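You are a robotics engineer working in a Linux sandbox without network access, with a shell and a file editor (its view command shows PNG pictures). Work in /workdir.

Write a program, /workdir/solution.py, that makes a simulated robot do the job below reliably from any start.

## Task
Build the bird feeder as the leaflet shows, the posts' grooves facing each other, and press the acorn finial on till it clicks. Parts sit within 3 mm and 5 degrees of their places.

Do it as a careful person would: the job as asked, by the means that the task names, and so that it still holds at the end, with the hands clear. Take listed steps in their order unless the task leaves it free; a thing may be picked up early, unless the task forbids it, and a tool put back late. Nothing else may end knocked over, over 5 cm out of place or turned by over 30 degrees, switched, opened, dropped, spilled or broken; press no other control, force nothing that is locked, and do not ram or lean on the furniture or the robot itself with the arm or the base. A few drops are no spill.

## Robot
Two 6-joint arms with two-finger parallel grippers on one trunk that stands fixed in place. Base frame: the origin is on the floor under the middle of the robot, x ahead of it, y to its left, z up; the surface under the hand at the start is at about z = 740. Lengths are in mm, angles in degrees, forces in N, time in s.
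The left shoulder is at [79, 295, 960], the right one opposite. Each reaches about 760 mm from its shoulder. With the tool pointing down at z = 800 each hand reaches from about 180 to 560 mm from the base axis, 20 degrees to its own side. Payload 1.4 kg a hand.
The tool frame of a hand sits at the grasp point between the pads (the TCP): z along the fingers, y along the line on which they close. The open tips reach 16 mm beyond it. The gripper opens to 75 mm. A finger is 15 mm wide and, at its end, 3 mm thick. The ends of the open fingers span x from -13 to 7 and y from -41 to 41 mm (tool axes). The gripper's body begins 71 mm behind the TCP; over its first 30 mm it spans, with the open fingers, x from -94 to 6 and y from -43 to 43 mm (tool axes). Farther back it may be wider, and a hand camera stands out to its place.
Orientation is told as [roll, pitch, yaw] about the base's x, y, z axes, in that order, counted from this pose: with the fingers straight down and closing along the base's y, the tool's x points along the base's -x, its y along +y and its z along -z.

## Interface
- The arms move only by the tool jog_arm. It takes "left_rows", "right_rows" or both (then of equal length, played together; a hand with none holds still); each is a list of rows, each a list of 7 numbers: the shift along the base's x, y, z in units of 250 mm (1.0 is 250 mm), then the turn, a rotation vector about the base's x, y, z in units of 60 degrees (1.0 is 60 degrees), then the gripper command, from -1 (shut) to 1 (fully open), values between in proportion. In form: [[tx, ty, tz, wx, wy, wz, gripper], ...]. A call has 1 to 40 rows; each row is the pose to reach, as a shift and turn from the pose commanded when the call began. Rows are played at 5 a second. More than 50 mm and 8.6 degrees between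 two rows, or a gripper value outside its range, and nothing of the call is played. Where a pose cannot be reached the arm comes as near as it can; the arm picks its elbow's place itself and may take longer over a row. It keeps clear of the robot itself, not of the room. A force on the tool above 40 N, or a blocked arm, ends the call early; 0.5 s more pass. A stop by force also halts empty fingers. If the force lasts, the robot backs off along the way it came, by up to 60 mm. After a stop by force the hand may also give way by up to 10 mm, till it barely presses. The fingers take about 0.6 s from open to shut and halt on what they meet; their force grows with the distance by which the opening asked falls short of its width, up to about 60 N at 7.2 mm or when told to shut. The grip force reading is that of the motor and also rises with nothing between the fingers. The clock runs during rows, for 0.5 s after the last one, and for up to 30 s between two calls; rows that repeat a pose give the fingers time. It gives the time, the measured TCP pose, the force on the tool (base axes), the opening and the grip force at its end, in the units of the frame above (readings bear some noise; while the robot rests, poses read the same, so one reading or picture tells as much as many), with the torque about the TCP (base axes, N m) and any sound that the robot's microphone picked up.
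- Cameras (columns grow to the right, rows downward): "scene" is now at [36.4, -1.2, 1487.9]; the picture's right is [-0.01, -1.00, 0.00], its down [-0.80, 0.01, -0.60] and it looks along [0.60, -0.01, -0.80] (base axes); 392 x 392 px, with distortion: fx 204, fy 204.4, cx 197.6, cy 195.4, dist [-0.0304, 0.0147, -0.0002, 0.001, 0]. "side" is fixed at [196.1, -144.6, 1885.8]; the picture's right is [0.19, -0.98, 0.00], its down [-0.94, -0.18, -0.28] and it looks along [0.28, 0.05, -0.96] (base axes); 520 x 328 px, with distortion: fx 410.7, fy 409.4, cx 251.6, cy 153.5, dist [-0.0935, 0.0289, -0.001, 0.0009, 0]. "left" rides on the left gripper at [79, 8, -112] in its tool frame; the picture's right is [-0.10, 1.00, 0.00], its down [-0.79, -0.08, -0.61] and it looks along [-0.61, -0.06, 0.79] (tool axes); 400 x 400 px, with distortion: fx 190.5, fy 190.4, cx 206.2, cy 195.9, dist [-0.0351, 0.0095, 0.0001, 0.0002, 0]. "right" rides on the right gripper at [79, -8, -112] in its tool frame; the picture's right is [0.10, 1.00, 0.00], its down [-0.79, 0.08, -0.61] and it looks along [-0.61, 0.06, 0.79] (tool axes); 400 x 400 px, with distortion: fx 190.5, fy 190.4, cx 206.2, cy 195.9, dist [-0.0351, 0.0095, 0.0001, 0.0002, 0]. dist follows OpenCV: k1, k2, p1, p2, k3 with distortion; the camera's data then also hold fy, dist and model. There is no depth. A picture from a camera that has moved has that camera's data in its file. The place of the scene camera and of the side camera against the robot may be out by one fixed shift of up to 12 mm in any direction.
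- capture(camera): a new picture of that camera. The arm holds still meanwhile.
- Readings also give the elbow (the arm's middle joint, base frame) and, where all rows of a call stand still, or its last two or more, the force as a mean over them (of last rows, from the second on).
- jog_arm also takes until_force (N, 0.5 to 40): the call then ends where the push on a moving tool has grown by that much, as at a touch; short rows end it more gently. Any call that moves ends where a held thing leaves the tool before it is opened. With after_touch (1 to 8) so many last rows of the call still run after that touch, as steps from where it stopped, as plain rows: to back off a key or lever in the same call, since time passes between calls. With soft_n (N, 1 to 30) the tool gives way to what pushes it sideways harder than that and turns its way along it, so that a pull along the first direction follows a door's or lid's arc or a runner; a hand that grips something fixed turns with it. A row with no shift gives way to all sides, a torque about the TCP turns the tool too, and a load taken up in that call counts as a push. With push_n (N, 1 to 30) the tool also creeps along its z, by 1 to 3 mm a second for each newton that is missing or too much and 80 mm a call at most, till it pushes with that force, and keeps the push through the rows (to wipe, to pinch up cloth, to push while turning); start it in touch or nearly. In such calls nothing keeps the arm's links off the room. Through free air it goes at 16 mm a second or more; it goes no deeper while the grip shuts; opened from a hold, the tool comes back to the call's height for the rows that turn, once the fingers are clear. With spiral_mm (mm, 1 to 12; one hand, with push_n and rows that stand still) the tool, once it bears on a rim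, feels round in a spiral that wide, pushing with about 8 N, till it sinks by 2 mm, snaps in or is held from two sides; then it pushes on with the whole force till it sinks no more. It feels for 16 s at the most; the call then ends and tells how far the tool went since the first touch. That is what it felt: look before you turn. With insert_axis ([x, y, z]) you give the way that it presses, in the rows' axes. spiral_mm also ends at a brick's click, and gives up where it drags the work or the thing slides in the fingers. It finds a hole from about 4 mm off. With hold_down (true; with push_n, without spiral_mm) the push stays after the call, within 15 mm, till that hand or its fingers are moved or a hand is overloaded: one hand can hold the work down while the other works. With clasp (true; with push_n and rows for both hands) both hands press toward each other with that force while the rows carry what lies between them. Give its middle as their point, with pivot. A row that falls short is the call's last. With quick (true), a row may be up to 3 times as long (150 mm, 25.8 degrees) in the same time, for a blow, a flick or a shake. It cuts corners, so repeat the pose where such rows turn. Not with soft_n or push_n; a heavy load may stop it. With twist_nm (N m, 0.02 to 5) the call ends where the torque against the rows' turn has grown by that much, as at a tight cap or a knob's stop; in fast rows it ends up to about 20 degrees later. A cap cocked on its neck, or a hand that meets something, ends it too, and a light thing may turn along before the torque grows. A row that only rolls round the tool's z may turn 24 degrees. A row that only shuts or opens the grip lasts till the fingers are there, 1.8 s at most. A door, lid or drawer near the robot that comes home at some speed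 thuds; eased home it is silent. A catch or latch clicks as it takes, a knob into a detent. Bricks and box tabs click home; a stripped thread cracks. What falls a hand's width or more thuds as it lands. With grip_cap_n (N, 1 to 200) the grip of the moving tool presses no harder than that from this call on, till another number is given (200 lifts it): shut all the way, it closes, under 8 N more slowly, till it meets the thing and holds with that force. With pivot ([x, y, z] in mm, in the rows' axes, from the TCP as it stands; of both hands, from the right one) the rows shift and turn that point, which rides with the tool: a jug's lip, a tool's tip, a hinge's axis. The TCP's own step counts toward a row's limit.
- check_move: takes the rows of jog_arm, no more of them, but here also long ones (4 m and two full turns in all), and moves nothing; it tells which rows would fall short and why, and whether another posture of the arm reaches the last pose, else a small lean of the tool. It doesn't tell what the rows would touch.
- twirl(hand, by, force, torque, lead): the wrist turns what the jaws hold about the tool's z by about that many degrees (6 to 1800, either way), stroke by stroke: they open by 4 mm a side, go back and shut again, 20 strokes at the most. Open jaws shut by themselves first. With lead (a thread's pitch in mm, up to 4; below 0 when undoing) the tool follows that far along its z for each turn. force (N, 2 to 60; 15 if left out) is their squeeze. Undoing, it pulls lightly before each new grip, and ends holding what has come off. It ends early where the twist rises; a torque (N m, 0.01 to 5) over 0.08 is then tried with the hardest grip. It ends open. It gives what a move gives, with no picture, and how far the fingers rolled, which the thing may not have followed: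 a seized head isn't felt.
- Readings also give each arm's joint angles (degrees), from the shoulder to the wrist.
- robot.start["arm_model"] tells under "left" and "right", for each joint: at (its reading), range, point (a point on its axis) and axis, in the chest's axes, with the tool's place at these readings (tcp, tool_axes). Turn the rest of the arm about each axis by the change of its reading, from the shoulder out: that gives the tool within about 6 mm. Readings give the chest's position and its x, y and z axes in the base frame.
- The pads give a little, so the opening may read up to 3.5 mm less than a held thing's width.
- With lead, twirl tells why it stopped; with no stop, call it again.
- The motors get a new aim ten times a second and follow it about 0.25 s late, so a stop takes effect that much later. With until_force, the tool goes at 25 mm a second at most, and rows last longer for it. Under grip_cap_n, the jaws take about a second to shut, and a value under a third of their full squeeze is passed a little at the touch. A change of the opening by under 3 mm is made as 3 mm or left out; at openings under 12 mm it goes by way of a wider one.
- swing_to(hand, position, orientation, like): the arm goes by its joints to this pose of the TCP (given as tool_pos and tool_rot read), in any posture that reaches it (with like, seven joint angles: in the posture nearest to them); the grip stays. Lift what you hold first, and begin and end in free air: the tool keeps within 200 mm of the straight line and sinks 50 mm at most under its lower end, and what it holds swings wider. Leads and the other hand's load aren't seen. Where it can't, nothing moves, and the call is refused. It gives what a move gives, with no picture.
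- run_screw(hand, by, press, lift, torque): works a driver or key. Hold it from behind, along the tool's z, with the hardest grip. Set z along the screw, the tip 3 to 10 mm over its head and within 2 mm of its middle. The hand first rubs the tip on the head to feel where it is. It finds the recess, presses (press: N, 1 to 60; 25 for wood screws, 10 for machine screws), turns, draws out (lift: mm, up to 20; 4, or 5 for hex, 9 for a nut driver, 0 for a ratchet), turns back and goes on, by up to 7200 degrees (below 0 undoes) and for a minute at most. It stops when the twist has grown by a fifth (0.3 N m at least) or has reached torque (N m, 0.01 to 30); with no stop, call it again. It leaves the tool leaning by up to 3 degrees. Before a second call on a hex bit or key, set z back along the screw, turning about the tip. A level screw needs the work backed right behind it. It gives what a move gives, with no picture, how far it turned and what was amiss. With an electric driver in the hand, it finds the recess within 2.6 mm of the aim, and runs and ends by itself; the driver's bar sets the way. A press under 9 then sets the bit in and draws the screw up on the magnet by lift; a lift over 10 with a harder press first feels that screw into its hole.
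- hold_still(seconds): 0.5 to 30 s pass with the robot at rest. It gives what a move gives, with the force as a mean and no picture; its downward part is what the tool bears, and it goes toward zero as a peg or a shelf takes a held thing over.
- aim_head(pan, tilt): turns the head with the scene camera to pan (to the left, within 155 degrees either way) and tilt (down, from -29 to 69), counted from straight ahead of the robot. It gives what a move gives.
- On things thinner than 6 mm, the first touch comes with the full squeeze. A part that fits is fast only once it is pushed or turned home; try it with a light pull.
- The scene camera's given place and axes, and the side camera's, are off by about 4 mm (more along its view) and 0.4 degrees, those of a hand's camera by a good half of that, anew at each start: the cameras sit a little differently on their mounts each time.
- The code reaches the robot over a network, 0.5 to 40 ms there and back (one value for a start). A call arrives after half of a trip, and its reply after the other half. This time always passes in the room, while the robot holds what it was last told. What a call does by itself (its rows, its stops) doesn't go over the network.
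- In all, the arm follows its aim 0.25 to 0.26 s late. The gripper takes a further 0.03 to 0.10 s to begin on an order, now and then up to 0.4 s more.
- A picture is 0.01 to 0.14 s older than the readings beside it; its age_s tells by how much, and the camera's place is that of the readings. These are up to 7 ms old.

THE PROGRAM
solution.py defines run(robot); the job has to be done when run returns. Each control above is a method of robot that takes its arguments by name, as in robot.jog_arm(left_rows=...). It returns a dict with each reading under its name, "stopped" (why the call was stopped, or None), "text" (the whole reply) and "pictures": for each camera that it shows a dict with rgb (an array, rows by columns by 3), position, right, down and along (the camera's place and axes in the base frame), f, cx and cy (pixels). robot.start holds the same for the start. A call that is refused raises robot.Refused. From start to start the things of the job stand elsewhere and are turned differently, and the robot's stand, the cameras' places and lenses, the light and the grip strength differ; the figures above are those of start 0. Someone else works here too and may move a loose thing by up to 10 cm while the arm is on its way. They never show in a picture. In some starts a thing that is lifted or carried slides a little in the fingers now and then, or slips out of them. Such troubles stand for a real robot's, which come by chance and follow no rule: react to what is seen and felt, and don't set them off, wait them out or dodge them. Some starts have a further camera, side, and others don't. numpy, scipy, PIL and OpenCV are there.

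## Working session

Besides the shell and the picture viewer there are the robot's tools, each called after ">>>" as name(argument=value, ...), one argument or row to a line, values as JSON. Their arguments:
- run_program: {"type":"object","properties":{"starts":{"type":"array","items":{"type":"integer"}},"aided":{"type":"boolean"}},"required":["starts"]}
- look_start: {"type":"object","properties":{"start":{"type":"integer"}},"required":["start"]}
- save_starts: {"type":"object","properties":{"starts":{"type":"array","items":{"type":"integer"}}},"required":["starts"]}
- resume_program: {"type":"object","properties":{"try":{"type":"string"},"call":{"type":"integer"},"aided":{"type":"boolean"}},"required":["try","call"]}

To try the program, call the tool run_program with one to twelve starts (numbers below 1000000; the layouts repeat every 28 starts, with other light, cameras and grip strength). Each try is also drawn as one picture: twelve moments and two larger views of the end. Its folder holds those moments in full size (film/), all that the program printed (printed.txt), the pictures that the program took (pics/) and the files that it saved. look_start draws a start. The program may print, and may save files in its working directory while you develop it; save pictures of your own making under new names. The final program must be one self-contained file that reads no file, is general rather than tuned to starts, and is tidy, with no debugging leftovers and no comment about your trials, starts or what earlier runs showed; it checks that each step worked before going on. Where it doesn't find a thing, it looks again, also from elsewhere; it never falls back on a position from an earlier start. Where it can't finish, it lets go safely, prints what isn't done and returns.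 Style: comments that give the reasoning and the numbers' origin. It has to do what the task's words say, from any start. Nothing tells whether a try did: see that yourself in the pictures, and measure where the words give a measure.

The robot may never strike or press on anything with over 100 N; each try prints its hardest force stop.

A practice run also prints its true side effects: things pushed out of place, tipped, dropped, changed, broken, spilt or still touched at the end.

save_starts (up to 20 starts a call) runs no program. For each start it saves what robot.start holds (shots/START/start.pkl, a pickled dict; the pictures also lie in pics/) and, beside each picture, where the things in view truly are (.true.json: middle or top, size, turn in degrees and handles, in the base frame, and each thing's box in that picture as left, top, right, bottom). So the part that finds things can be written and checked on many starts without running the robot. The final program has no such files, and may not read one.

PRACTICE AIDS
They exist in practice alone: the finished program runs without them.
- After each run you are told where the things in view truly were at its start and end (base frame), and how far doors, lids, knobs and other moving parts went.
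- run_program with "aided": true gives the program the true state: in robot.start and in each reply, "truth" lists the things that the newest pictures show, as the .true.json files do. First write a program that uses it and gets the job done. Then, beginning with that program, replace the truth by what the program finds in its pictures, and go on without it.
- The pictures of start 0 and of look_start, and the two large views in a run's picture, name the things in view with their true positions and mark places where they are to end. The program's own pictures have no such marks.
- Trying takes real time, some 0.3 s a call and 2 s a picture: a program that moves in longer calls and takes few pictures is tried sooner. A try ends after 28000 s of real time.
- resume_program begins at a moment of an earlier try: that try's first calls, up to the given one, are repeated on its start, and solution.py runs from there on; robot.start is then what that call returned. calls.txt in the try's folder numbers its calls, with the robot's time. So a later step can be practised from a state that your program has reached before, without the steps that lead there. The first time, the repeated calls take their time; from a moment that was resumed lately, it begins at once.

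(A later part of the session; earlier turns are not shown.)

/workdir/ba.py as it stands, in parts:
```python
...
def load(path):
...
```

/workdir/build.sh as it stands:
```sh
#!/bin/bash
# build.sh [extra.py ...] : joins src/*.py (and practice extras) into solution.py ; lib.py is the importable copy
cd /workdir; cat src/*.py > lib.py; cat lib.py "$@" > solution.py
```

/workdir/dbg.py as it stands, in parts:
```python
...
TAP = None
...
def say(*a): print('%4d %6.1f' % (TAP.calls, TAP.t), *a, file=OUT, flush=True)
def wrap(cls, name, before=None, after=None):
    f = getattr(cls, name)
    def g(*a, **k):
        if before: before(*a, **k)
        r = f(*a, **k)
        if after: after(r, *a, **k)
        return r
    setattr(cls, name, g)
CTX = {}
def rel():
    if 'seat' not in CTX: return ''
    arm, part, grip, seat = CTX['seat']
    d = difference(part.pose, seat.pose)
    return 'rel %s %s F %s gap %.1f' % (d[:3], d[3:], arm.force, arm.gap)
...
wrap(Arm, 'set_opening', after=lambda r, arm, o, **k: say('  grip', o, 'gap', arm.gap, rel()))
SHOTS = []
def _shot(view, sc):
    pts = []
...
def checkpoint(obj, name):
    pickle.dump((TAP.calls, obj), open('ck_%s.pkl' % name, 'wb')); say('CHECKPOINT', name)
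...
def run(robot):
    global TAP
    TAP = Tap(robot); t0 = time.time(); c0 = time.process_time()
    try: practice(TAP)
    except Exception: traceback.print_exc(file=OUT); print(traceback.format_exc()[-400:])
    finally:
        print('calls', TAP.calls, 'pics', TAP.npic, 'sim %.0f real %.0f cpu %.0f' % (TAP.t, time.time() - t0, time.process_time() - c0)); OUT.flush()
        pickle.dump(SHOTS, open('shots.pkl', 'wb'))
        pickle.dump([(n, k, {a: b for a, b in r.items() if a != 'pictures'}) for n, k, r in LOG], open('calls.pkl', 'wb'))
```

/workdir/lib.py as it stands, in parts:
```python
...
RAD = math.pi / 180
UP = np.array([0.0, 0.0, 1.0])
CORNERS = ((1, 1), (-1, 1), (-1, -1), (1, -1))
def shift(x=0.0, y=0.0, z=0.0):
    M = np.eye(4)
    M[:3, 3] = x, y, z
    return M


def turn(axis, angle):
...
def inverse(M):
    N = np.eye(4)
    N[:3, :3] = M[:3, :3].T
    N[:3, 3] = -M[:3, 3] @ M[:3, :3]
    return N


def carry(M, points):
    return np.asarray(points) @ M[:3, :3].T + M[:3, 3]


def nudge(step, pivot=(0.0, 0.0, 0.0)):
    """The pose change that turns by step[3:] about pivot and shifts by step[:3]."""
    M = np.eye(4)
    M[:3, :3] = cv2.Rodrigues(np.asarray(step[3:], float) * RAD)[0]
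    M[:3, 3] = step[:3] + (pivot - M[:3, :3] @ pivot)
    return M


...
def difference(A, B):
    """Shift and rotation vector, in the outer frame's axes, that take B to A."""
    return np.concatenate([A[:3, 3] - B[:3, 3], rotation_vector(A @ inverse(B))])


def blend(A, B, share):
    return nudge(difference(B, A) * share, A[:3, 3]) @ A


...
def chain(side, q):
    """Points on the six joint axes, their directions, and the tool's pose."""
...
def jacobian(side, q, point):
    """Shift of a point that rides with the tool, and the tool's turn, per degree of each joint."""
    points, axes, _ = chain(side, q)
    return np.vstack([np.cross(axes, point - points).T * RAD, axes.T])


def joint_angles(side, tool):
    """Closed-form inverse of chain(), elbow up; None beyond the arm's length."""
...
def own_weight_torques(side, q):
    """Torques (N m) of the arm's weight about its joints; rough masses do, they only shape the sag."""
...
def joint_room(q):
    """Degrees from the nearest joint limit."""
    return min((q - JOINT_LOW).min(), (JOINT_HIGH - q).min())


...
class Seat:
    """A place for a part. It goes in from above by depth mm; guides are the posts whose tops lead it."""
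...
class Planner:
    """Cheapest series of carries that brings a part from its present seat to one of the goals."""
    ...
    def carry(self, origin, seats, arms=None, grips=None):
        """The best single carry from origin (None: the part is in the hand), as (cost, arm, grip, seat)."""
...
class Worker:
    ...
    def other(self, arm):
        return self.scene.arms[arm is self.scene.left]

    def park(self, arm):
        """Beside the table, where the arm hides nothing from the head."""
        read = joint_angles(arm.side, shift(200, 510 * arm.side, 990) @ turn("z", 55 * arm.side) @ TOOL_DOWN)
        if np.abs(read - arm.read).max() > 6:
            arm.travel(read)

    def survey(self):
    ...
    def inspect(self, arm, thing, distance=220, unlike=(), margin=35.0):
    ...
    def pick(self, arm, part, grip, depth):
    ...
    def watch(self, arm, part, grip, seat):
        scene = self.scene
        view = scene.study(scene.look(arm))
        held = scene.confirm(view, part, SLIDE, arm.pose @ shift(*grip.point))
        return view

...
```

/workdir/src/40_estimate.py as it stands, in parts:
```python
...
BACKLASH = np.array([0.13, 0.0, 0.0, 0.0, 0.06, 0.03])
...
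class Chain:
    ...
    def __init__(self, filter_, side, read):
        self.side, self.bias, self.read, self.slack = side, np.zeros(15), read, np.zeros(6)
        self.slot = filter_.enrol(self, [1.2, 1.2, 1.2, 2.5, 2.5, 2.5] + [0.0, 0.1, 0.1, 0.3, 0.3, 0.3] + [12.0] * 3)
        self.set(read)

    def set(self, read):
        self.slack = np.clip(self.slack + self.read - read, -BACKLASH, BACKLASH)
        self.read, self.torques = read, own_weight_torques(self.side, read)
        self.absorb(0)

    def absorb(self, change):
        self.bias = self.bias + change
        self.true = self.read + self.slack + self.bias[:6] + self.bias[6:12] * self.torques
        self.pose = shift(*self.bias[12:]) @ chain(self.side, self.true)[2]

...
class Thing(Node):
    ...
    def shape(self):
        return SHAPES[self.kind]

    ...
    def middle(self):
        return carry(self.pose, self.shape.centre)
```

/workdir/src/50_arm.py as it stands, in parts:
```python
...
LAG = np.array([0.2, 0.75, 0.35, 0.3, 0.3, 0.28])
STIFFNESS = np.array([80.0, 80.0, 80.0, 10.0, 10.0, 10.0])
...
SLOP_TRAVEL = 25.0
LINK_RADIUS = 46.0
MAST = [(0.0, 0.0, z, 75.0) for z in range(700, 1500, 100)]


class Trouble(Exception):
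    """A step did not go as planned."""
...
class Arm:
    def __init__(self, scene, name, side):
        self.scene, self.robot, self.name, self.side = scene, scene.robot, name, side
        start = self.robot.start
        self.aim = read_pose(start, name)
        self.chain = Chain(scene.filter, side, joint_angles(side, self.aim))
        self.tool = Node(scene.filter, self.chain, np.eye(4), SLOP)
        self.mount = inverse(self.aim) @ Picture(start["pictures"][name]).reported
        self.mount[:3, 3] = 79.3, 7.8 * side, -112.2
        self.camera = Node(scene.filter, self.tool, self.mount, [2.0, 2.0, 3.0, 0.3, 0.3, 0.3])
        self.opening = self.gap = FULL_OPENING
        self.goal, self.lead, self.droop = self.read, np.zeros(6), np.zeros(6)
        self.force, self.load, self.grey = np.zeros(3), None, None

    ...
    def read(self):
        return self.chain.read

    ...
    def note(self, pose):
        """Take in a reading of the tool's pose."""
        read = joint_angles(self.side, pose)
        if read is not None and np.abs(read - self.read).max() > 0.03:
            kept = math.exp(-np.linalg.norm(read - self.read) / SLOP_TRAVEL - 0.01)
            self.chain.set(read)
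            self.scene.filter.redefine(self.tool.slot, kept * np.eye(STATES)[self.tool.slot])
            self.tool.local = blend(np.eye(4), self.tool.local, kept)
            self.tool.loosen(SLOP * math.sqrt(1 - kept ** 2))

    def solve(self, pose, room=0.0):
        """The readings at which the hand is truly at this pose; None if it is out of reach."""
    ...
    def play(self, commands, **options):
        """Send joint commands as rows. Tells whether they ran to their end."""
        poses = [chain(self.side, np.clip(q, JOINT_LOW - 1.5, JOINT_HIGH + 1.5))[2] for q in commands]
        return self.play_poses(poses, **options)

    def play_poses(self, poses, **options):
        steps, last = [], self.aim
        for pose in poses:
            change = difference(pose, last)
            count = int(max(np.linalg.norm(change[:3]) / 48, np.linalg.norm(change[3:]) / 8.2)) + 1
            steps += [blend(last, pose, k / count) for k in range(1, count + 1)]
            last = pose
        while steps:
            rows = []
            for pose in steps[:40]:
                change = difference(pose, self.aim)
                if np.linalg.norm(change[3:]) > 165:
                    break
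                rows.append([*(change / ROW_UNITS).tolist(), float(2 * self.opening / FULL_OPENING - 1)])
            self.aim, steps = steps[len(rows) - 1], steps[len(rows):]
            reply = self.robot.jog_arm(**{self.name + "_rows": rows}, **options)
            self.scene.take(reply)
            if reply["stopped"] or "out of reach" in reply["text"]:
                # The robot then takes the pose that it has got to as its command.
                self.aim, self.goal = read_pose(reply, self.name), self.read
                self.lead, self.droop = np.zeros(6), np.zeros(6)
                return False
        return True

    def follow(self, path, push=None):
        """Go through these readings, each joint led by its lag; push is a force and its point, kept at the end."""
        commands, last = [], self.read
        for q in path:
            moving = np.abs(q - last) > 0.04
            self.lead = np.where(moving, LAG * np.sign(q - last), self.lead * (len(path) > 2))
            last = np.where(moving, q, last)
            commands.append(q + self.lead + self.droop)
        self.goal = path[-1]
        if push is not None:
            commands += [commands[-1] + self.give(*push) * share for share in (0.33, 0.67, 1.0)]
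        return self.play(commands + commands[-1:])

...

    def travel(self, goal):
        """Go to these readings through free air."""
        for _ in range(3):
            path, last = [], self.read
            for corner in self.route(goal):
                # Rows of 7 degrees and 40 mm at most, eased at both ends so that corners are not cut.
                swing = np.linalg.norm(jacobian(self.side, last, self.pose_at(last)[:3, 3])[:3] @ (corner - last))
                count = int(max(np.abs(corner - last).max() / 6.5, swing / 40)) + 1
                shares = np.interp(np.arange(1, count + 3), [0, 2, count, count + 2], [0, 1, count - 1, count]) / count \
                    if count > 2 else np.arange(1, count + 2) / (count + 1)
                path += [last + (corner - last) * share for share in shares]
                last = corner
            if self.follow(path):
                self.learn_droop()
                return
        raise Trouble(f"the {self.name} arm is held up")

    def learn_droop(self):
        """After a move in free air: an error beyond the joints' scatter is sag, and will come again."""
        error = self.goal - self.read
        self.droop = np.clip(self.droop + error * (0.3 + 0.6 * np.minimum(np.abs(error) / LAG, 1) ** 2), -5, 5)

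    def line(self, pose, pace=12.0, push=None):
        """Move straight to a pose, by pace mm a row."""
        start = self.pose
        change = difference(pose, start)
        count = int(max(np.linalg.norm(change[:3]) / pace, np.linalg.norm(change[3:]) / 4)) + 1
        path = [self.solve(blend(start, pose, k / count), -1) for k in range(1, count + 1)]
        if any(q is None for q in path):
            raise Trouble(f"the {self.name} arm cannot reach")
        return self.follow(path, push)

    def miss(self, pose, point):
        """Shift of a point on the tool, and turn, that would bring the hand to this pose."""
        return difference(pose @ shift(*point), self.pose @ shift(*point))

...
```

```bash
cd /workdir && cut -c1-420 runs/011_start0/log.txt | sed -n '20,200p' | grep -v "pic " | cut -c1-330
```

```text
  13   39.0  travel l [196.5 528.5 989. ] q [56.2  5.2 97.  77.8  0.5 -0.7] err [-0.1  0.1 -0.2  0.1 -0.5 -0.4] droop [ 0.1  0.2 -0.4 -0.1 -0.4 -0.4]
  14   43.4  travel l [589.3 233.  888.3] q [-8.6 47.2 61.1 45.   5.1  8.7] err [-0.1 -0.7  0.8 -0.1  0.7  0.5] droop [ 0.1 -0.3  0.4 -0.2  0.2 -0. ]
  15   43.4 PICK post left tilt 45 [660.3 151.2 813.5]
  16   45.5  travel l [625.7 151.6 879.1] q [-18.2  49.8  65.   26.3  15.3  16.1] err [-0.   0.   0.2 -0.5  0.2  0. ] droop [ 0.1 -0.3  0.5 -0.6  0.3 -0. ]
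  17   45.5   confirm post True 448/0.92/0.93/5  
  18   47.1   line l miss [ 0.6 -0.7  0.1]  
  19   47.1   confirm post True 403/0.91/0.88/1  
  20   48.6   line l miss [ 0.7 -1.2 -0.6]  
  21   49.5   line l miss [-0.6 -0.2 -1.6]  
  22   50.4   line l miss [-0.1 -0.2 -0.9]  
  23   51.5   grip 0 gap 23.2 
  24   53.4   line l miss [ 1.3 -0.1  4.6]  
  25   56.3  travel l [531.6  23.5 884.4] q [-35.6  42.7  75.9  25.6  24.7  26.8] err [-0.   0.3 -0.7  0.2  0.1  0.1] droop [ 0.  -0.1 -0.4 -0.2  0.1 -0.1]
  26   56.3   confirm post True 446/0.84/0.83/3 rel [-0.9  3.  39.1] [0.1 0.4 0.1] F [-1.7  1.  -0.1] gap 23.2 doubt [0.38, 0.16, 0.17, 0.09, 0.37, 0.48]
  26   56.3 CHECKPOINT held
  27   57.8   line l miss [-0.8 -0.6 -2.7] rel [ 1.   0.2 23.7] [-0.2 -0.1  0.1] F [-0.3  1.2 -0.3] gap 23.2 
  28   57.8   confirm post True 432/0.81/0.90/1 rel [ 1.2  1.2 23.1] [-0.2  0.2 -0. ] F [-0.3  1.2 -0.3] gap 23.2 doubt [0.29, 0.13, 0.13, 0.07, 0.3, 0.41]
  29   59.0   line l miss [-1.1 -0.5 -0.9] rel [ 0.8  0.4 19.9] [-0.   0.2  0.2] F [ 0.   0.2 -0.1] gap 23.2 
  30   77.7 SPIRAL [ 0. -0.] rel [ 9.9 -4.6 -1.1] [-0.9 -4.4  0.3] F [-4.4  4.1  8.3] gap 23.2 ['t: 77.7', 'left_finger_gap: 23.2', 'left_grip_force: 59.5', 'right_finger_gap: 75.0', 'right_grip_force: 0.2']
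  31   77.7   confirm post True 318/0.71/0.91/1 rel [10.  -2.3  0.8] [-0.6 -5.2  0.1] F [-4.4  4.1  8.3] gap 23.2 doubt [1.42, 0.37, 0.18, 0.17, 0.48, 0.56]
  32   78.9 still rel [10.1 -2.2  0.9] [-0.6 -5.2  0.3] F [-3.8  3.   7.9] gap 23.2
  33   80.6   line l miss [ 1.5  0.2 23.7] rel [-3.2 -0.8  6.3] [-0.4  1.1  1.6] F [-1.1  0.7  1.3] gap 23.2 
  33   80.6 err [-0.1 -2.2 -1.3  2.3 -0.3 -1.9] old droop [ 0.  -0.1 -0.4 -0.2  0.1 -0.1]
  34   82.1   line l miss [ 7.2 -2.8 21.8] rel [-11.3   4.1   8.1] [0.7 2.4 0.5] F [ 3.5 -0.5 -2.9] gap 23.2 
  35   82.1   confirm post True 375/0.83/0.95/4 rel [-11.4   5.3   6.6] [0.8 2.6 0.7] F [ 3.5 -0.5 -2.9] gap 23.2 doubt [0.51, 0.28, 0.26, 0.12, 0.36, 0.51]
  36   83.5   line l miss [10.4 -7.1 13.7] rel [-15.1  10.    7.3] [ 1.7  2.8 -0.1] F [ 2.3 -0.8 -4. ] gap 23.2 
  37   83.5   confirm post True 344/0.87/0.97/1 rel [-19.7  10.2   6.5] [ 2.   5.7 -0.3] F [ 2.3 -0.8 -4. ] gap 23.2 doubt [0.51, 0.31, 0.29, 0.18, 0.68, 0.53]
  38   84.9   line l miss [14.4 -6.5  5.4] rel [-20.3  10.5  13.6] [ 2.4  3.6 -1.3] F [ 1.3 -0.1  0. ] gap 23.2 
  39  104.5 SPIRAL [0. 0.] rel [-4.2  2.6 -1.2] [ 0.1 -4.2 -0.8] F [-4.1  2.9  7.8] gap 23.2 ['t: 104.5', 'left_finger_gap: 23.2', 'left_grip_force: 60.3', 'right_finger_gap: 75.0', 'right_grip_force: 0.2']
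  40  104.5   confirm post True 317/0.84/0.86/2 rel [-10.6   5.    0.1] [ 0.6 -0.2 -0.9] F [-4.1  2.9  7.8] gap 23.2 doubt [0.62, 0.33, 0.29, 0.15, 0.62, 0.58]
  41  105.7 still rel [-10.5   4.9   0.2] [ 0.6 -0.3 -0.9] F [-4.3  3.8  8.8] gap 23.2
  42  107.7   line l miss [12.3 -3.3 24.5] rel [-17.9   3.5   5.5] [ 0.1  3.4 -0.2] F [-0.1  2.  -0.9] gap 23.2 
  42  107.7 err [-0.2 -1.  -2.1 -0.1  1.5 -1.2] old droop [-0.  -3.4 -2.   2.   0.  -2.5]
  43  109.4   line l miss [11.5 -2.4 17.1] rel [-16.3   5.   12.9] [ 1.6  2.9 -0. ] F [-0.6  0.5 -0.1] gap 23.2 
  44  109.4   confirm post True 373/0.85/0.88/2 rel [-16.8   4.9  11.7] [ 1.6  3.  -0.4] F [-0.6  0.5 -0.1] gap 23.2 doubt [0.43, 0.26, 0.28, 0.12, 0.43, 0.48]
  45  110.8   line l miss [ 9.3 -1.9  8.6] rel [-13.3   4.4  12.4] [ 1.5  2.4 -0.6] F [ 0.1 -0.9 -1.2] gap 23.2 
  46  110.8   confirm post True 364/0.91/0.90/0 rel [-14.3   3.8  12.2] [ 1.4  2.6 -1. ] F [ 0.1 -0.9 -1.2] gap 23.2 doubt [0.37, 0.24, 0.24, 0.1, 0.38, 0.43]
  47  112.1   line l miss [ 8.6 -0.9  7.9] rel [-12.6   2.9  11.2] [ 1.   2.1 -0.9] F [-2.1  0.2  0.8] gap 23.2 
  48  131.0 SPIRAL [-0.5  0.4] rel [10.5 -7.8 -1. ] [-1.5 -6.7  1.5] F [0.3 3.  8. ] gap 23.2 ['t: 131.0', 'left_finger_gap: 23.2', 'left_grip_force: 60.7', 'right_finger_gap: 75.0', 'right_grip_force: 0.0']
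  49  131.0   confirm post True 339/0.79/0.86/4 rel [-0.4 -7.   0.3] [-1.1  0.3  1.8] F [0.3 3.  8. ] gap 23.2 doubt [0.97, 0.28, 0.24, 0.16, 0.92, 0.52]
  50  132.2 still rel [-0.5 -6.9  0.3] [-1.1  0.3  1.8] F [0.2 1.8 6.2] gap 23.2
  51  134.1   line l miss [10.1  4.4 28. ] rel [-14.1  -6.6   2. ] [-1.3  2.4  0.4] F [ 3.1 -0.8 -0.5] gap 23.2 
  51  134.1 err [ 0.5 -2.4 -1.2  1.   0.8 -3.1] old droop [ 0.4 -1.8 -2.4 -1.9  1.4 -1.7]
  52  136.0   line l miss [17.  -2.2 26.1] rel [-24.5   3.9   4. ] [ 1.   4.4 -0.1] F [ 1.8 -0.3 -4.8] gap 23.2 
  53  136.0   confirm post True 346/0.82/0.91/1 rel [-21.2   5.3   2.6] [ 0.8  3.7 -0. ] F [ 1.8 -0.3 -4.8] gap 23.2 doubt [0.83, 0.29, 0.33, 0.14, 0.68, 0.54]
  54  137.6   line l miss [12.9 -5.2 15.7] rel [-18.1   8.4   5.4] [ 1.9  3.2 -0.9] F [ 0.8 -0.9 -5. ] gap 23.2 
  55  137.6   confirm post True 352/0.78/0.87/0 rel [-19.    8.3   4.9] [ 2.1  3.4 -1.3] F [ 0.8 -0.9 -5. ] gap 23.2 doubt [0.6, 0.26, 0.27, 0.12, 0.49, 0.5]
  56  139.0   line l miss [14.  -4.6 14.6] rel [-18.3   9.2   4.5] [ 2.2  3.4 -1.1] F [-1.7  0.5 -4.7] gap 23.2 
  57  158.3 SPIRAL [1.3 0.9] rel [11.2 -5.9 -0.7] [-1.3 -6.   0.8] F [-3.6  3.2  8.7] gap 23.2 ['t: 158.3', 'left_finger_gap: 23.2', 'left_grip_force: 59.8', 'right_finger_gap: 75.0', 'right_grip_force: 0.0']
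  58  158.3   confirm post True 302/0.58/0.88/1 rel [ 9.8 -5.6  0.7] [-1.4 -5.9  0.7] F [-3.6  3.2  8.7] gap 23.2 doubt [2.46, 0.39, 0.62, 0.18, 1.05, 0.62]
  59  159.5 still rel [ 9.8 -5.6  0.7] [-1.4 -5.9  0.7] F [-4.3  2.5  7.4] gap 23.2
  60  161.4   line l miss [ 4.1  1.6 28.6] rel [-7.3 -4.2  1.4] [-1.6  1.9  0.8] F [ 2.  -0.8 -1.4] gap 23.2 
  60  161.4 err [-0.2 -2.9 -0.8  1.8  1.  -2.7] old droop [ 0.8 -3.2 -2.1 -1.7  1.4 -4.6]
  61  163.2   line l miss [16.2 -7.  26.7] rel [-24.4  11.    3.6] [ 2.4  4.9 -0.3] F [ 2.5 -1.2 -3.5] gap 23.2 
  62  163.2   confirm post True 335/0.88/0.91/1 rel [-21.6  10.3   2.5] [ 2.3  4.3 -0.4] F [ 2.5 -1.2 -3.5] gap 23.2 doubt [0.76, 0.29, 0.33, 0.14, 0.68, 0.61]
  63  164.8   line l miss [13.2 -7.6 15.9] rel [-19.6  12.1   5.3] [ 2.7  3.8 -0.7] F [ 0.9 -0.1 -4.2] gap 23.2 
  64  164.8   confirm post True 345/0.81/0.91/0 rel [-20.4  12.2   5.2] [ 2.9  4.  -0.8] F [ 0.9 -0.1 -4.2] gap 23.2 doubt [0.57, 0.26, 0.27, 0.12, 0.51, 0.56]
  65  166.3   line l miss [13.3 -9.  14.5] rel [-20.5  12.5   4.7] [ 2.9  3.9 -0.8] F [-0.7  0.1 -2.8] gap 23.2 
  66  186.0 SPIRAL [-0.7 -1.3] rel [11.1 -5.  -0.2] [-0.9 -5.9  0.8] F [-1.8  2.9  6. ] gap 23.2 ['t: 186.0', 'left_finger_gap: 23.2', 'left_grip_force: 60.0', 'right_finger_gap: 75.0', 'right_grip_force: 0.1']
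  67  186.0   confirm post True 338/0.79/0.83/5 rel [-3.  -3.9  0.5] [-0.6  1.9  0.7] F [-1.8  2.9  6. ] gap 23.2 doubt [1.0, 0.34, 0.29, 0.19, 0.66, 0.59]
  68  187.2 still rel [-3.  -3.9  0.5] [-0.6  1.9  0.7] F [-2.9  3.8  7.8] gap 23.2
  69  188.9   line l miss [ 5.9 -1.3 28.1] rel [-9.9  0.1  1.9] [-0.7  2.4  0.8] F [ 2.4 -0.7 -1.3] gap 23.2 
  69  188.9 err [ 0.  -2.7 -0.6  0.4  0.5 -2.6] old droop [ 0.1 -3.6 -1.6 -1.6  1.6 -3.2]
  70  190.6   line l miss [13.7 -7.3 27. ] rel [-20.8   9.8   3.2] [1.5 4.3 0.1] F [ 2.  -1.  -3.9] gap 23.2 
  71  190.6   confirm post True 351/0.75/0.74/7 rel [-20.8   9.6   1.2] [ 1.5  4.5 -0.1] F [ 2.  -1.  -3.9] gap 23.2 doubt [0.75, 0.3, 0.3, 0.16, 0.51, 0.48]
  72  192.2   line l miss [11.  -6.  13.2] rel [-16.4  10.2   8. ] [ 2.5  3.2 -0.9] F [-0.6 -1.4 -2.9] gap 23.2 
  73  192.2   confirm post True 370/0.84/0.86/1 rel [-15.5   9.5   8.3] [ 2.6  2.8 -1. ] F [-0.6 -1.4 -2.9] gap 23.2 doubt [0.91, 0.27, 0.29, 0.12, 0.62, 0.52]
  74  193.7   line l miss [ 9.6 -5.3 10.4] rel [-14.6   9.7   8.8] [ 2.6  2.7 -0.8] F [-0.6  0.2 -1.3] gap 23.2 
  75  213.2 SPIRAL [-0.6  0. ] rel [ 9.7 -3.   0.6] [-2.7 -7.6 -0.2] F [-5.1  1.9 10.4] gap 23.2 ['t: 213.2', 'left_finger_gap: 23.2', 'left_grip_force: 60.5', 'right_finger_gap: 75.0', 'right_grip_force: 0.1']
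  76  213.2   confirm post True 311/0.91/0.91/4 rel [-2.1 -3.7 -0. ] [-2.3 -1.  -0.6] F [-5.1  1.9 10.4] gap 23.2 doubt [1.19, 0.44, 0.43, 0.19, 0.64, 0.6]
  77  214.4 still rel [-2.3 -3.7  0.1] [-2.3 -0.9 -0.7] F [-4.5  1.8  9.1] gap 23.2
  78  216.3   line l miss [ 7.8  0.3 28.4] rel [-14.4  -1.3   1.9] [-0.7  4.  -1.1] F [ 2.4 -1.4 -0.8] gap 23.2 
  78  216.3 err [-0.4 -2.  -0.4 -1.9  2.5 -2.7] old droop [ 0.  -3.4 -1.8 -2.1  1.1 -3.8]
  79  218.0   line l miss [12.9 -4.9 27.7] rel [-21.5   7.3   2.8] [ 1.4  5.2 -0.5] F [ 2.  -0.8 -2.9] gap 23.2 
  80  218.0   confirm post True 339/0.86/0.89/2 rel [-17.7   6.9   1.8] [ 1.1  3.9 -0.4] F [ 2.  -0.8 -2.9] gap 23.2 doubt [0.99, 0.29, 0.3, 0.13, 0.59, 0.56]
```

```bash
cd /workdir
python3 - <<'E'
p='src/40_estimate.py'; s=open(p).read()
s=s.replace("""        self.side, self.bias, self.read, self.slack = side, np.zeros(15), read, np.zeros(6)
""","""        self.side, self.bias, self.read = side, np.zeros(15), read
""").replace("""    def set(self, read):
        self.slack = np.clip(self.slack + self.read - read, -BACKLASH, BACKLASH)
        self.read, self.torques = read, own_weight_torques(self.side, read)
""","""    def set(self, motors):
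        self.motors, self.read = motors, np.clip(self.read, motors - BACKLASH, motors + BACKLASH)
        self.torques = own_weight_torques(self.side, motors)
""").replace("self.true = self.read + self.slack + self.bias[:6]","self.true = self.read + self.bias[:6]")
open(p,'w').write(s)
p='src/50_arm.py'; s=open(p).read()
s=s.replace("""        read = joint_angles(self.side, pose)
        if read is not None and np.abs(read - self.read).max() > 0.03:
            kept = math.exp(-np.linalg.norm(read - self.read) / SLOP_TRAVEL - 0.01)
            self.chain.set(read)
""","""        motors = joint_angles(self.side, pose)
        if motors is not None and np.abs(motors - self.chain.motors).max() > 0.03:
            kept = math.exp(-np.linalg.norm(motors - self.chain.motors) / SLOP_TRAVEL - 0.01)
            self.chain.set(motors)
""")
a=s.index("    def follow(self"); b=s.index("    def travel(self")
s=s[:a]+'''    def follow(self, path, gives=None):
        """Go through these readings, each joint led by its lag, and by what it is to give under a force."""
        commands, last, turned, way = [], self.read, self.read, np.zeros(6)
        for k, q in enumerate(path):
            moving = np.abs(q - last) > 0.04
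            turned = np.where(moving & (np.sign(q - last) != way), last, turned)
            way, last = np.where(moving, np.sign(q - last), way), np.where(moving, q, last)
            commands.append(q + way * (LAG + BACKLASH) + self.droop + self.sag(q) + (0 if gives is None else gives[k]))
        # The play in a joint is taken up from where it last turned round.
        self.goal, self.way, self.chain.read, self.command = path[-1], way, turned, commands[-1]
        done = self.play(commands + commands[-1:])
        self.chain.set(self.chain.motors)
        return done

    def give(self, read, force, point):
        """Degrees by which the joints must be commanded past these readings, to exert a force at a point of the tool."""
        levers = jacobian(self.side, read, carry(chain(self.side, read)[2], point))[:3]
        return levers.T @ force / 1000 / RAD / STIFFNESS / RAD

    def sag(self, read):
        if self.load is None:
            return 0.0
        return self.give(read, WEIGHTS[self.load.kind] * UP, carry(self.load.local, self.load.shape.centre))

    def stroke(self, legs, point=(0, 0, 0)):
        """Go through legs of (pose, force that the point is to exert there, rows)."""
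        path, gives, start, pushed = [], [], self.pose, np.zeros(3)
        for pose, force, count in legs:
            for share in np.arange(1, count + 1) / count:
                path.append(self.solve(blend(start @ shift(*point), pose @ shift(*point), share) @ inverse(shift(*point)), -1))
                if path[-1] is None:
                    raise Trouble(f"the {self.name} arm cannot reach")
                gives.append(self.give(path[-1], pushed + (force - pushed) * share, point))
            start, pushed = pose, force
        return self.follow(path, gives)

'''+s[b:]
a=s.index("    def line(self"); b=s.index("    def miss(self")
s=s[:a]+'''    def line(self, pose, pace=12.0):
        """Move straight to a pose, by pace mm a row."""
        change = difference(pose, self.pose)
        return self.stroke([(pose, np.zeros(3), int(max(np.linalg.norm(change[:3]) / pace, np.linalg.norm(change[3:]) / 4)) + 1)])

'''+s[b:]
s=s.replace("""        self.goal, self.lead, self.droop = self.read, np.zeros(6), np.zeros(6)""","""        self.goal, self.droop = self.read, np.zeros(6)""")
s=s.replace("""                self.lead, self.droop = np.zeros(6), np.zeros(6)""","""                self.droop = np.zeros(6)""")
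s=s.replace("self.droop + error * (0.3 + 0.6 * np.minimum(np.abs(error) / LAG, 1) ** 2)","self.droop + error * (0.15 + 0.6 * np.minimum(np.abs(error) / LAG / 2.5, 1) ** 2)")
s=s.replace("LINK_RADIUS = 46.0\n","""LINK_RADIUS = 46.0
WEIGHTS = {"post": 0.3, "wall": 0.2, "pane": 0.3, "cone": 0.2, "frame": 0.6, "roof": 1.5, "cupola": 0.15, "acorn": 0.07}
""")
open(p,'w').write(s)
p='dbg.py'; s=open(p).read()
s=s.replace("SHOTS = []\n","""SHOTS = []; MOVES = []
wrap(Arm, 'follow', after=lambda r, arm, path, gives=None: MOVES.append(dict(call=TAP.calls, side=arm.side, path=np.array(path), cmd=arm.command, way=arm.way, motors=arm.chain.motors, load=arm.load and arm.load.kind, com=arm.load and carry(arm.load.local, arm.load.shape.centre), free=False, force=arm.force)))
wrap(Arm, 'learn_droop', after=lambda r, arm: MOVES[-1].update(free=True))
""").replace("        pickle.dump(SHOTS,","        pickle.dump(MOVES, open('moves.pkl', 'wb'))\n        pickle.dump(SHOTS,")
open(p,'w').write(s)
E
cat > prog.py <<'E'
def practice(robot):
    w = Worker(robot); sc = w.scene; base = sc.base
    w.survey()
    near = sc.left if sc.post_rack.middle[1] > 0 else sc.right
    w.inspect(near, sc.post_rack)
    socks = [Seat(base, shift(50 * a, 50 * b, 8) @ turn('z', 180 + 90 * k), 16) for k, (a, b) in enumerate(CORNERS)]
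    part = sorted(sc.posts, key=lambda p: abs(p.middle[1]))[0]
    c, arm, grip, seat = Planner(sc, part).carry(Seat(None, part.pose, 16), [s.turned(a) for s in socks for a in range(0, 360, 90)])
    w.park(w.other(arm))
    w.pick(arm, part, grip, 16); CTX['seat'] = arm, part, grip, seat
    def tool(h, a=0, th=0, sg=(1, 1), off=(0, 0)):
        u = np.array([*sg, 0.0])
        return seat.pose @ shift(*(a * u + (*off, 16 + h))) @ nudge(np.r_[0, 0, 0, th * np.cross(UP, u) / 2 ** .5], 7 * u) @ inverse(part.local)
    arm.travel(arm.solve(tool(24))); w.watch(arm, part, grip, seat)
    checkpoint((w, arm, part, grip, seat), 'held')
    rng = np.random.default_rng(0); Z = np.zeros(3)
    def room(sg):
        q = arm.solve(tool(4, -3, 10, sg)); return -1 if q is None else joint_room(q)
    sgs = [sg for sg in sorted(CORNERS, key=room)[::-1] if room(sg) > 1]
    for k in range(10):
        sg = sgs[k % len(sgs)]; TH = 10 if k < 6 else 7
        u = np.array([*sg, 0.0]); U = seat.pose[:3, :3] @ u
        def corner(): return (carry(inverse(seat.pose) @ part.pose, 7 * u) - 7 * u - (0, 0, 16)) * (*sg, 1)
        arm.line(tool(8, -3, TH, sg)); arm.learn_droop()
        if k % 3 == 0: w.watch(arm, part, grip, seat)
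        off = rng.normal(0, .7, 2); say('TRY', k, sg, TH, off * sg, 'corner', corner())
        legs = [(tool(-3, -3, TH, sg, off), Z, 4), (tool(-3.5, 2.5, TH, sg, off), 0.5 * U - 0.3 * UP, 5), (tool(-5, 2, 0, sg, off), 0.5 * U - 0.3 * UP, 6), (tool(-8, 1, 0, sg, off), -0.5 * UP, 3)]
        arm.stroke(legs[:2 if k < 2 else 4], carry(part.local, 7 * u)); say('   corner', corner(), rel())
        if k < 2: arm.stroke(legs[2:], carry(part.local, 7 * u)); say('   corner', corner(), rel())
        say('RESULT', k, corner()[2] < -4)
        if corner()[2] < -4 and k % 3 == 0:
            arm.stroke([(tool(-16), Z, 3), (tool(-16), -2 * UP, 2)], part.local[:3, 3]); say('   home', rel()); w.watch(arm, part, grip, seat)
        arm.line(tool(8), 5)
E
./build.sh dbg.py prog.py
```

```text
(no output)
```

>>> run_program(
  starts=[0,1,2,3],
)

```text
start 0: the program ran to its end; ended at 141 s after 74 calls; force stops 0; side effects: feeder post3 is still touched; picture: runs/012_start0/film.png
truly, at the start (base frame, mm): feeder base middle [483.0, -33.0, 758.0], turned -1.0 degrees; seed cone middle [563.0, -239.0, 758.0], turned -150.0 degrees; grooved post middle [652.0, 326.0, 813.0], turned -88.0 degrees; grooved post middle [654.0, 266.0, 813.0], turned -88.0 degrees; grooved post middle [656.0, 206.0, 813.0], turned -88.0 degrees; grooved post middle [658.0, 146.0, 813.0], turned -88.0 degrees; port wall middle [366.0, 320.0, 797.0], turned 5.0 degrees; window pane middle [377.0, 200.0, 797.0], turned 5.0 degrees; port wall middle [372.0, 260.0, 797.0], turned 5.0 degrees; window pane middle [383.0, 141.0, 797.0], turned 5.0 degrees; top frame middle [487.0, -485.0, 746.0], turned -113.0 degrees; feeder roof middle [709.0, -407.0, 787.0], turned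 60.0 degrees; round cupola roof middle [420.0, -267.0, 749.0], turned -95.0 degrees; acorn finial middle [623.0, -171.0, 752.0], turned -22.0 degrees; panel rack middle [374.0, 230.0, 754.0], turned -85.0 degrees; post rack middle [655.0, 236.0, 753.0], turned -88.0 degrees
truly, at the end (base frame, mm): feeder base middle [482.0, -32.0, 758.0], turned -1.0 degrees; seed cone middle [563.0, -239.0, 758.0], turned -150.0 degrees; grooved post middle [652.0, 326.0, 813.0], turned -88.0 degrees; grooved post middle [654.0, 266.0, 813.0], turned -88.0 degrees; grooved post middle [656.0, 206.0, 813.0], turned -88.0 degrees; grooved post middle [533.0, 17.0, 831.0], turned -91.0 degrees; port wall middle [366.0, 320.0, 797.0], turned 5.0 degrees; window pane middle [377.0, 200.0, 797.0], turned 5.0 degrees; port wall middle [372.0, 260.0, 797.0], turned 5.0 degrees; window pane middle [383.0, 141.0, 797.0], turned 5.0 degrees; top frame middle [487.0, -485.0, 746.0], turned -113.0 degrees; feeder roof middle [709.0, -407.0, 787.0], turned 60.0 degrees; round cupola roof middle [420.0, -267.0, 749.0], turned -95.0 degrees; acorn finial middle [623.0, -171.0, 752.0], turned -22.0 degrees; post rack middle [655.0, 236.0, 753.0], turned -88.0 degrees; panel rack middle [374.0, 230.0, 754.0], turned -85.0 degrees
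calls 74 pics 17 sim 141 real 167 cpu 10

start 1: the program ran to its end; ended at 142 s after 75 calls; force stops 0; side effects: feeder post3 is still touched; picture: runs/012_start1/film.png
truly, at the start (base frame, mm): feeder base middle [420.0, -60.0, 758.0], turned -1.0 degrees; seed cone middle [570.0, 86.0, 758.0], turned -31.0 degrees; grooved post middle [475.0, 438.0, 813.0], turned -76.0 degrees; grooved post middle [490.0, 380.0, 813.0], turned -76.0 degrees; grooved post middle [504.0, 322.0, 813.0], turned -76.0 degrees; grooved post middle [519.0, 264.0, 813.0], turned -76.0 degrees; port wall middle [356.0, 350.0, 797.0], turned -4.0 degrees; window pane middle [348.0, 230.0, 797.0], turned -4.0 degrees; port wall middle [352.0, 290.0, 797.0], turned -4.0 degrees; window pane middle [343.0, 170.0, 797.0], turned -4.0 degrees; top frame middle [400.0, -289.0, 746.0], turned 5.0 degrees; feeder roof middle [678.0, -262.0, 787.0], turned 72.0 degrees; round cupola roof middle [613.0, -87.0, 749.0], turned 11.0 degrees; acorn finial middle [620.0, 3.0, 752.0], turned -60.0 degrees; panel rack middle [350.0, 260.0, 754.0], turned -94.0 degrees; post rack middle [497.0, 351.0, 753.0], turned -76.0 degrees
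truly, at the end (base frame, mm): feeder base middle [420.0, -60.0, 758.0], turned -1.0 degrees; seed cone middle [570.0, 86.0, 758.0], turned -31.0 degrees; grooved post middle [475.0, 438.0, 813.0], turned -76.0 degrees; grooved post middle [490.0, 380.0, 813.0], turned -76.0 degrees; grooved post middle [504.0, 322.0, 813.0], turned -76.0 degrees; grooved post middle [371.0, -9.0, 834.0], turned -91.0 degrees; port wall middle [356.0, 350.0, 797.0], turned -4.0 degrees; window pane middle [348.0, 230.0, 797.0], turned -4.0 degrees; port wall middle [352.0, 290.0, 797.0], turned -4.0 degrees; window pane middle [343.0, 170.0, 797.0], turned -4.0 degrees; top frame middle [400.0, -289.0, 746.0], turned 5.0 degrees; feeder roof middle [678.0, -262.0, 787.0], turned 72.0 degrees; round cupola roof middle [613.0, -87.0, 749.0], turned 11.0 degrees; acorn finial middle [620.0, 3.0, 752.0], turned -60.0 degrees; panel rack middle [350.0, 260.0, 754.0], turned -94.0 degrees; post rack middle [497.0, 351.0, 753.0], turned -76.0 degrees
calls 75 pics 17 sim 142 real 155 cpu 10

start 2: the program ran to its end; ended at 30 s after 11 calls; force stops 0; side effects: none; picture: runs/012_start2/film.png
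truly, at the start (base frame, mm): feeder base middle [376.0, -16.0, 758.0], turned 116.0 degrees; seed cone middle [516.0, -189.0, 758.0], turned 18.0 degrees; grooved post middle [437.0, 346.0, 813.0], turned -81.0 degrees; grooved post middle [446.0, 287.0, 813.0], turned -81.0 degrees; grooved post middle [455.0, 227.0, 813.0], turned -81.0 degrees; grooved post middle [464.0, 168.0, 813.0], turned -81.0 degrees; port wall middle [311.0, 357.0, 797.0], turned -17.0 degrees; window pane middle [276.0, 242.0, 797.0], turned -17.0 degrees; port wall middle [293.0, 299.0, 797.0], turned -17.0 degrees; window pane middle [259.0, 184.0, 797.0], turned -17.0 degrees; top frame middle [326.0, -362.0, 746.0], turned 77.0 degrees; feeder roof middle [539.0, -450.0, 787.0], turned -101.0 degrees; round cupola roof middle [403.0, -232.0, 749.0], turned 15.0 degrees; acorn finial middle [527.0, 27.0, 752.0], turned -88.0 degrees; panel rack middle [285.0, 270.0, 754.0], turned -107.0 degrees; post rack middle [451.0, 257.0, 753.0], turned -81.0 degrees
truly, at the end (base frame, mm): feeder base middle [376.0, -16.0, 758.0], turned 116.0 degrees; seed cone middle [516.0, -189.0, 758.0], turned 18.0 degrees; grooved post middle [437.0, 346.0, 813.0], turned -81.0 degrees; grooved post middle [446.0, 287.0, 813.0], turned -81.0 degrees; grooved post middle [455.0, 227.0, 813.0], turned -81.0 degrees; grooved post middle [464.0, 168.0, 813.0], turned -81.0 degrees; port wall middle [311.0, 357.0, 797.0], turned -17.0 degrees; window pane middle [276.0, 242.0, 797.0], turned -17.0 degrees; port wall middle [293.0, 299.0, 797.0], turned -17.0 degrees; window pane middle [259.0, 184.0, 797.0], turned -17.0 degrees; top frame middle [326.0, -362.0, 746.0], turned 77.0 degrees; feeder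 roof middle [539.0, -450.0, 787.0], turned -101.0 degrees; round cupola roof middle [403.0, -232.0, 749.0], turned 15.0 degrees; acorn finial middle [527.0, 27.0, 752.0], turned -88.0 degrees; panel rack middle [285.0, 270.0, 754.0], turned -107.0 degrees; post rack middle [451.0, 257.0, 753.0], turned -81.0 degrees
tion.py", line 1568, in survey
    self.inspect(arm, thing, 330, margin=60)
    ~~~~~~~~~~~~^^^^^^^^^^^^^^^^^^^^^^^^^^^^
  File "solution.py", line 1577, in inspect
    arm.travel(read)
    ~~~~~~~~~~^^^^^^
  File "solution.py", line 1663, in g
    r = f(*a, **k)
  File "solution.py", line 1109, in travel
    raise Trouble(f"the {self.name} arm is held up")
solmod.Trouble: the left arm is held up

calls 11 pics 3 sim 30 real 26 cpu 6

start 3: the program ran to its end; ended at 141 s after 72 calls; force stops 0; side effects: feeder post3 is still touched; picture: runs/012_start3/film.png
truly, at the start (base frame, mm): feeder base middle [519.0, -35.0, 758.0], turned 179.0 degrees; seed cone middle [340.0, -59.0, 758.0], turned 132.0 degrees; grooved post middle [627.0, 308.0, 813.0], turned -111.0 degrees; grooved post middle [606.0, 252.0, 813.0], turned -111.0 degrees; grooved post middle [584.0, 197.0, 813.0], turned -111.0 degrees; grooved post middle [562.0, 141.0, 813.0], turned -111.0 degrees; port wall middle [447.0, 315.0, 797.0], turned -5.0 degrees; window pane middle [437.0, 195.0, 797.0], turned -5.0 degrees; port wall middle [442.0, 255.0, 797.0], turned -5.0 degrees; window pane middle [432.0, 136.0, 797.0], turned -5.0 degrees; top frame middle [345.0, -335.0, 746.0], turned 95.0 degrees; feeder roof middle [542.0, -489.0, 787.0], turned -9.0 degrees; round cupola roof middle [531.0, -223.0, 749.0], turned -140.0 degrees; acorn finial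 middle [469.0, -356.0, 752.0], turned -177.0 degrees; panel rack middle [440.0, 225.0, 754.0], turned -95.0 degrees
truly, at the end (base frame, mm): feeder base middle [518.0, -34.0, 758.0], turned 179.0 degrees; seed cone middle [340.0, -59.0, 758.0], turned 132.0 degrees; grooved post middle [627.0, 308.0, 813.0], turned -111.0 degrees; grooved post middle [606.0, 253.0, 813.0], turned -111.0 degrees; grooved post middle [584.0, 197.0, 813.0], turned -111.0 degrees; grooved post middle [466.0, 19.0, 830.0], turned -91.0 degrees; port wall middle [447.0, 315.0, 797.0], turned -5.0 degrees; window pane middle [437.0, 195.0, 797.0], turned -5.0 degrees; port wall middle [442.0, 255.0, 797.0], turned -5.0 degrees; window pane middle [432.0, 136.0, 797.0], turned -5.0 degrees; top frame middle [345.0, -335.0, 746.0], turned 95.0 degrees; feeder roof middle [542.0, -489.0, 787.0], turned -9.0 degrees; round cupola roof middle [531.0, -223.0, 749.0], turned -140.0 degrees; acorn finial middle [469.0, -356.0, 752.0], turned -177.0 degrees; panel rack middle [440.0, 225.0, 754.0], turned -95.0 degrees; post rack middle [595.0, 225.0, 753.0], turned -111.0 degrees
calls 72 pics 17 sim 141 real 162 cpu 11
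```

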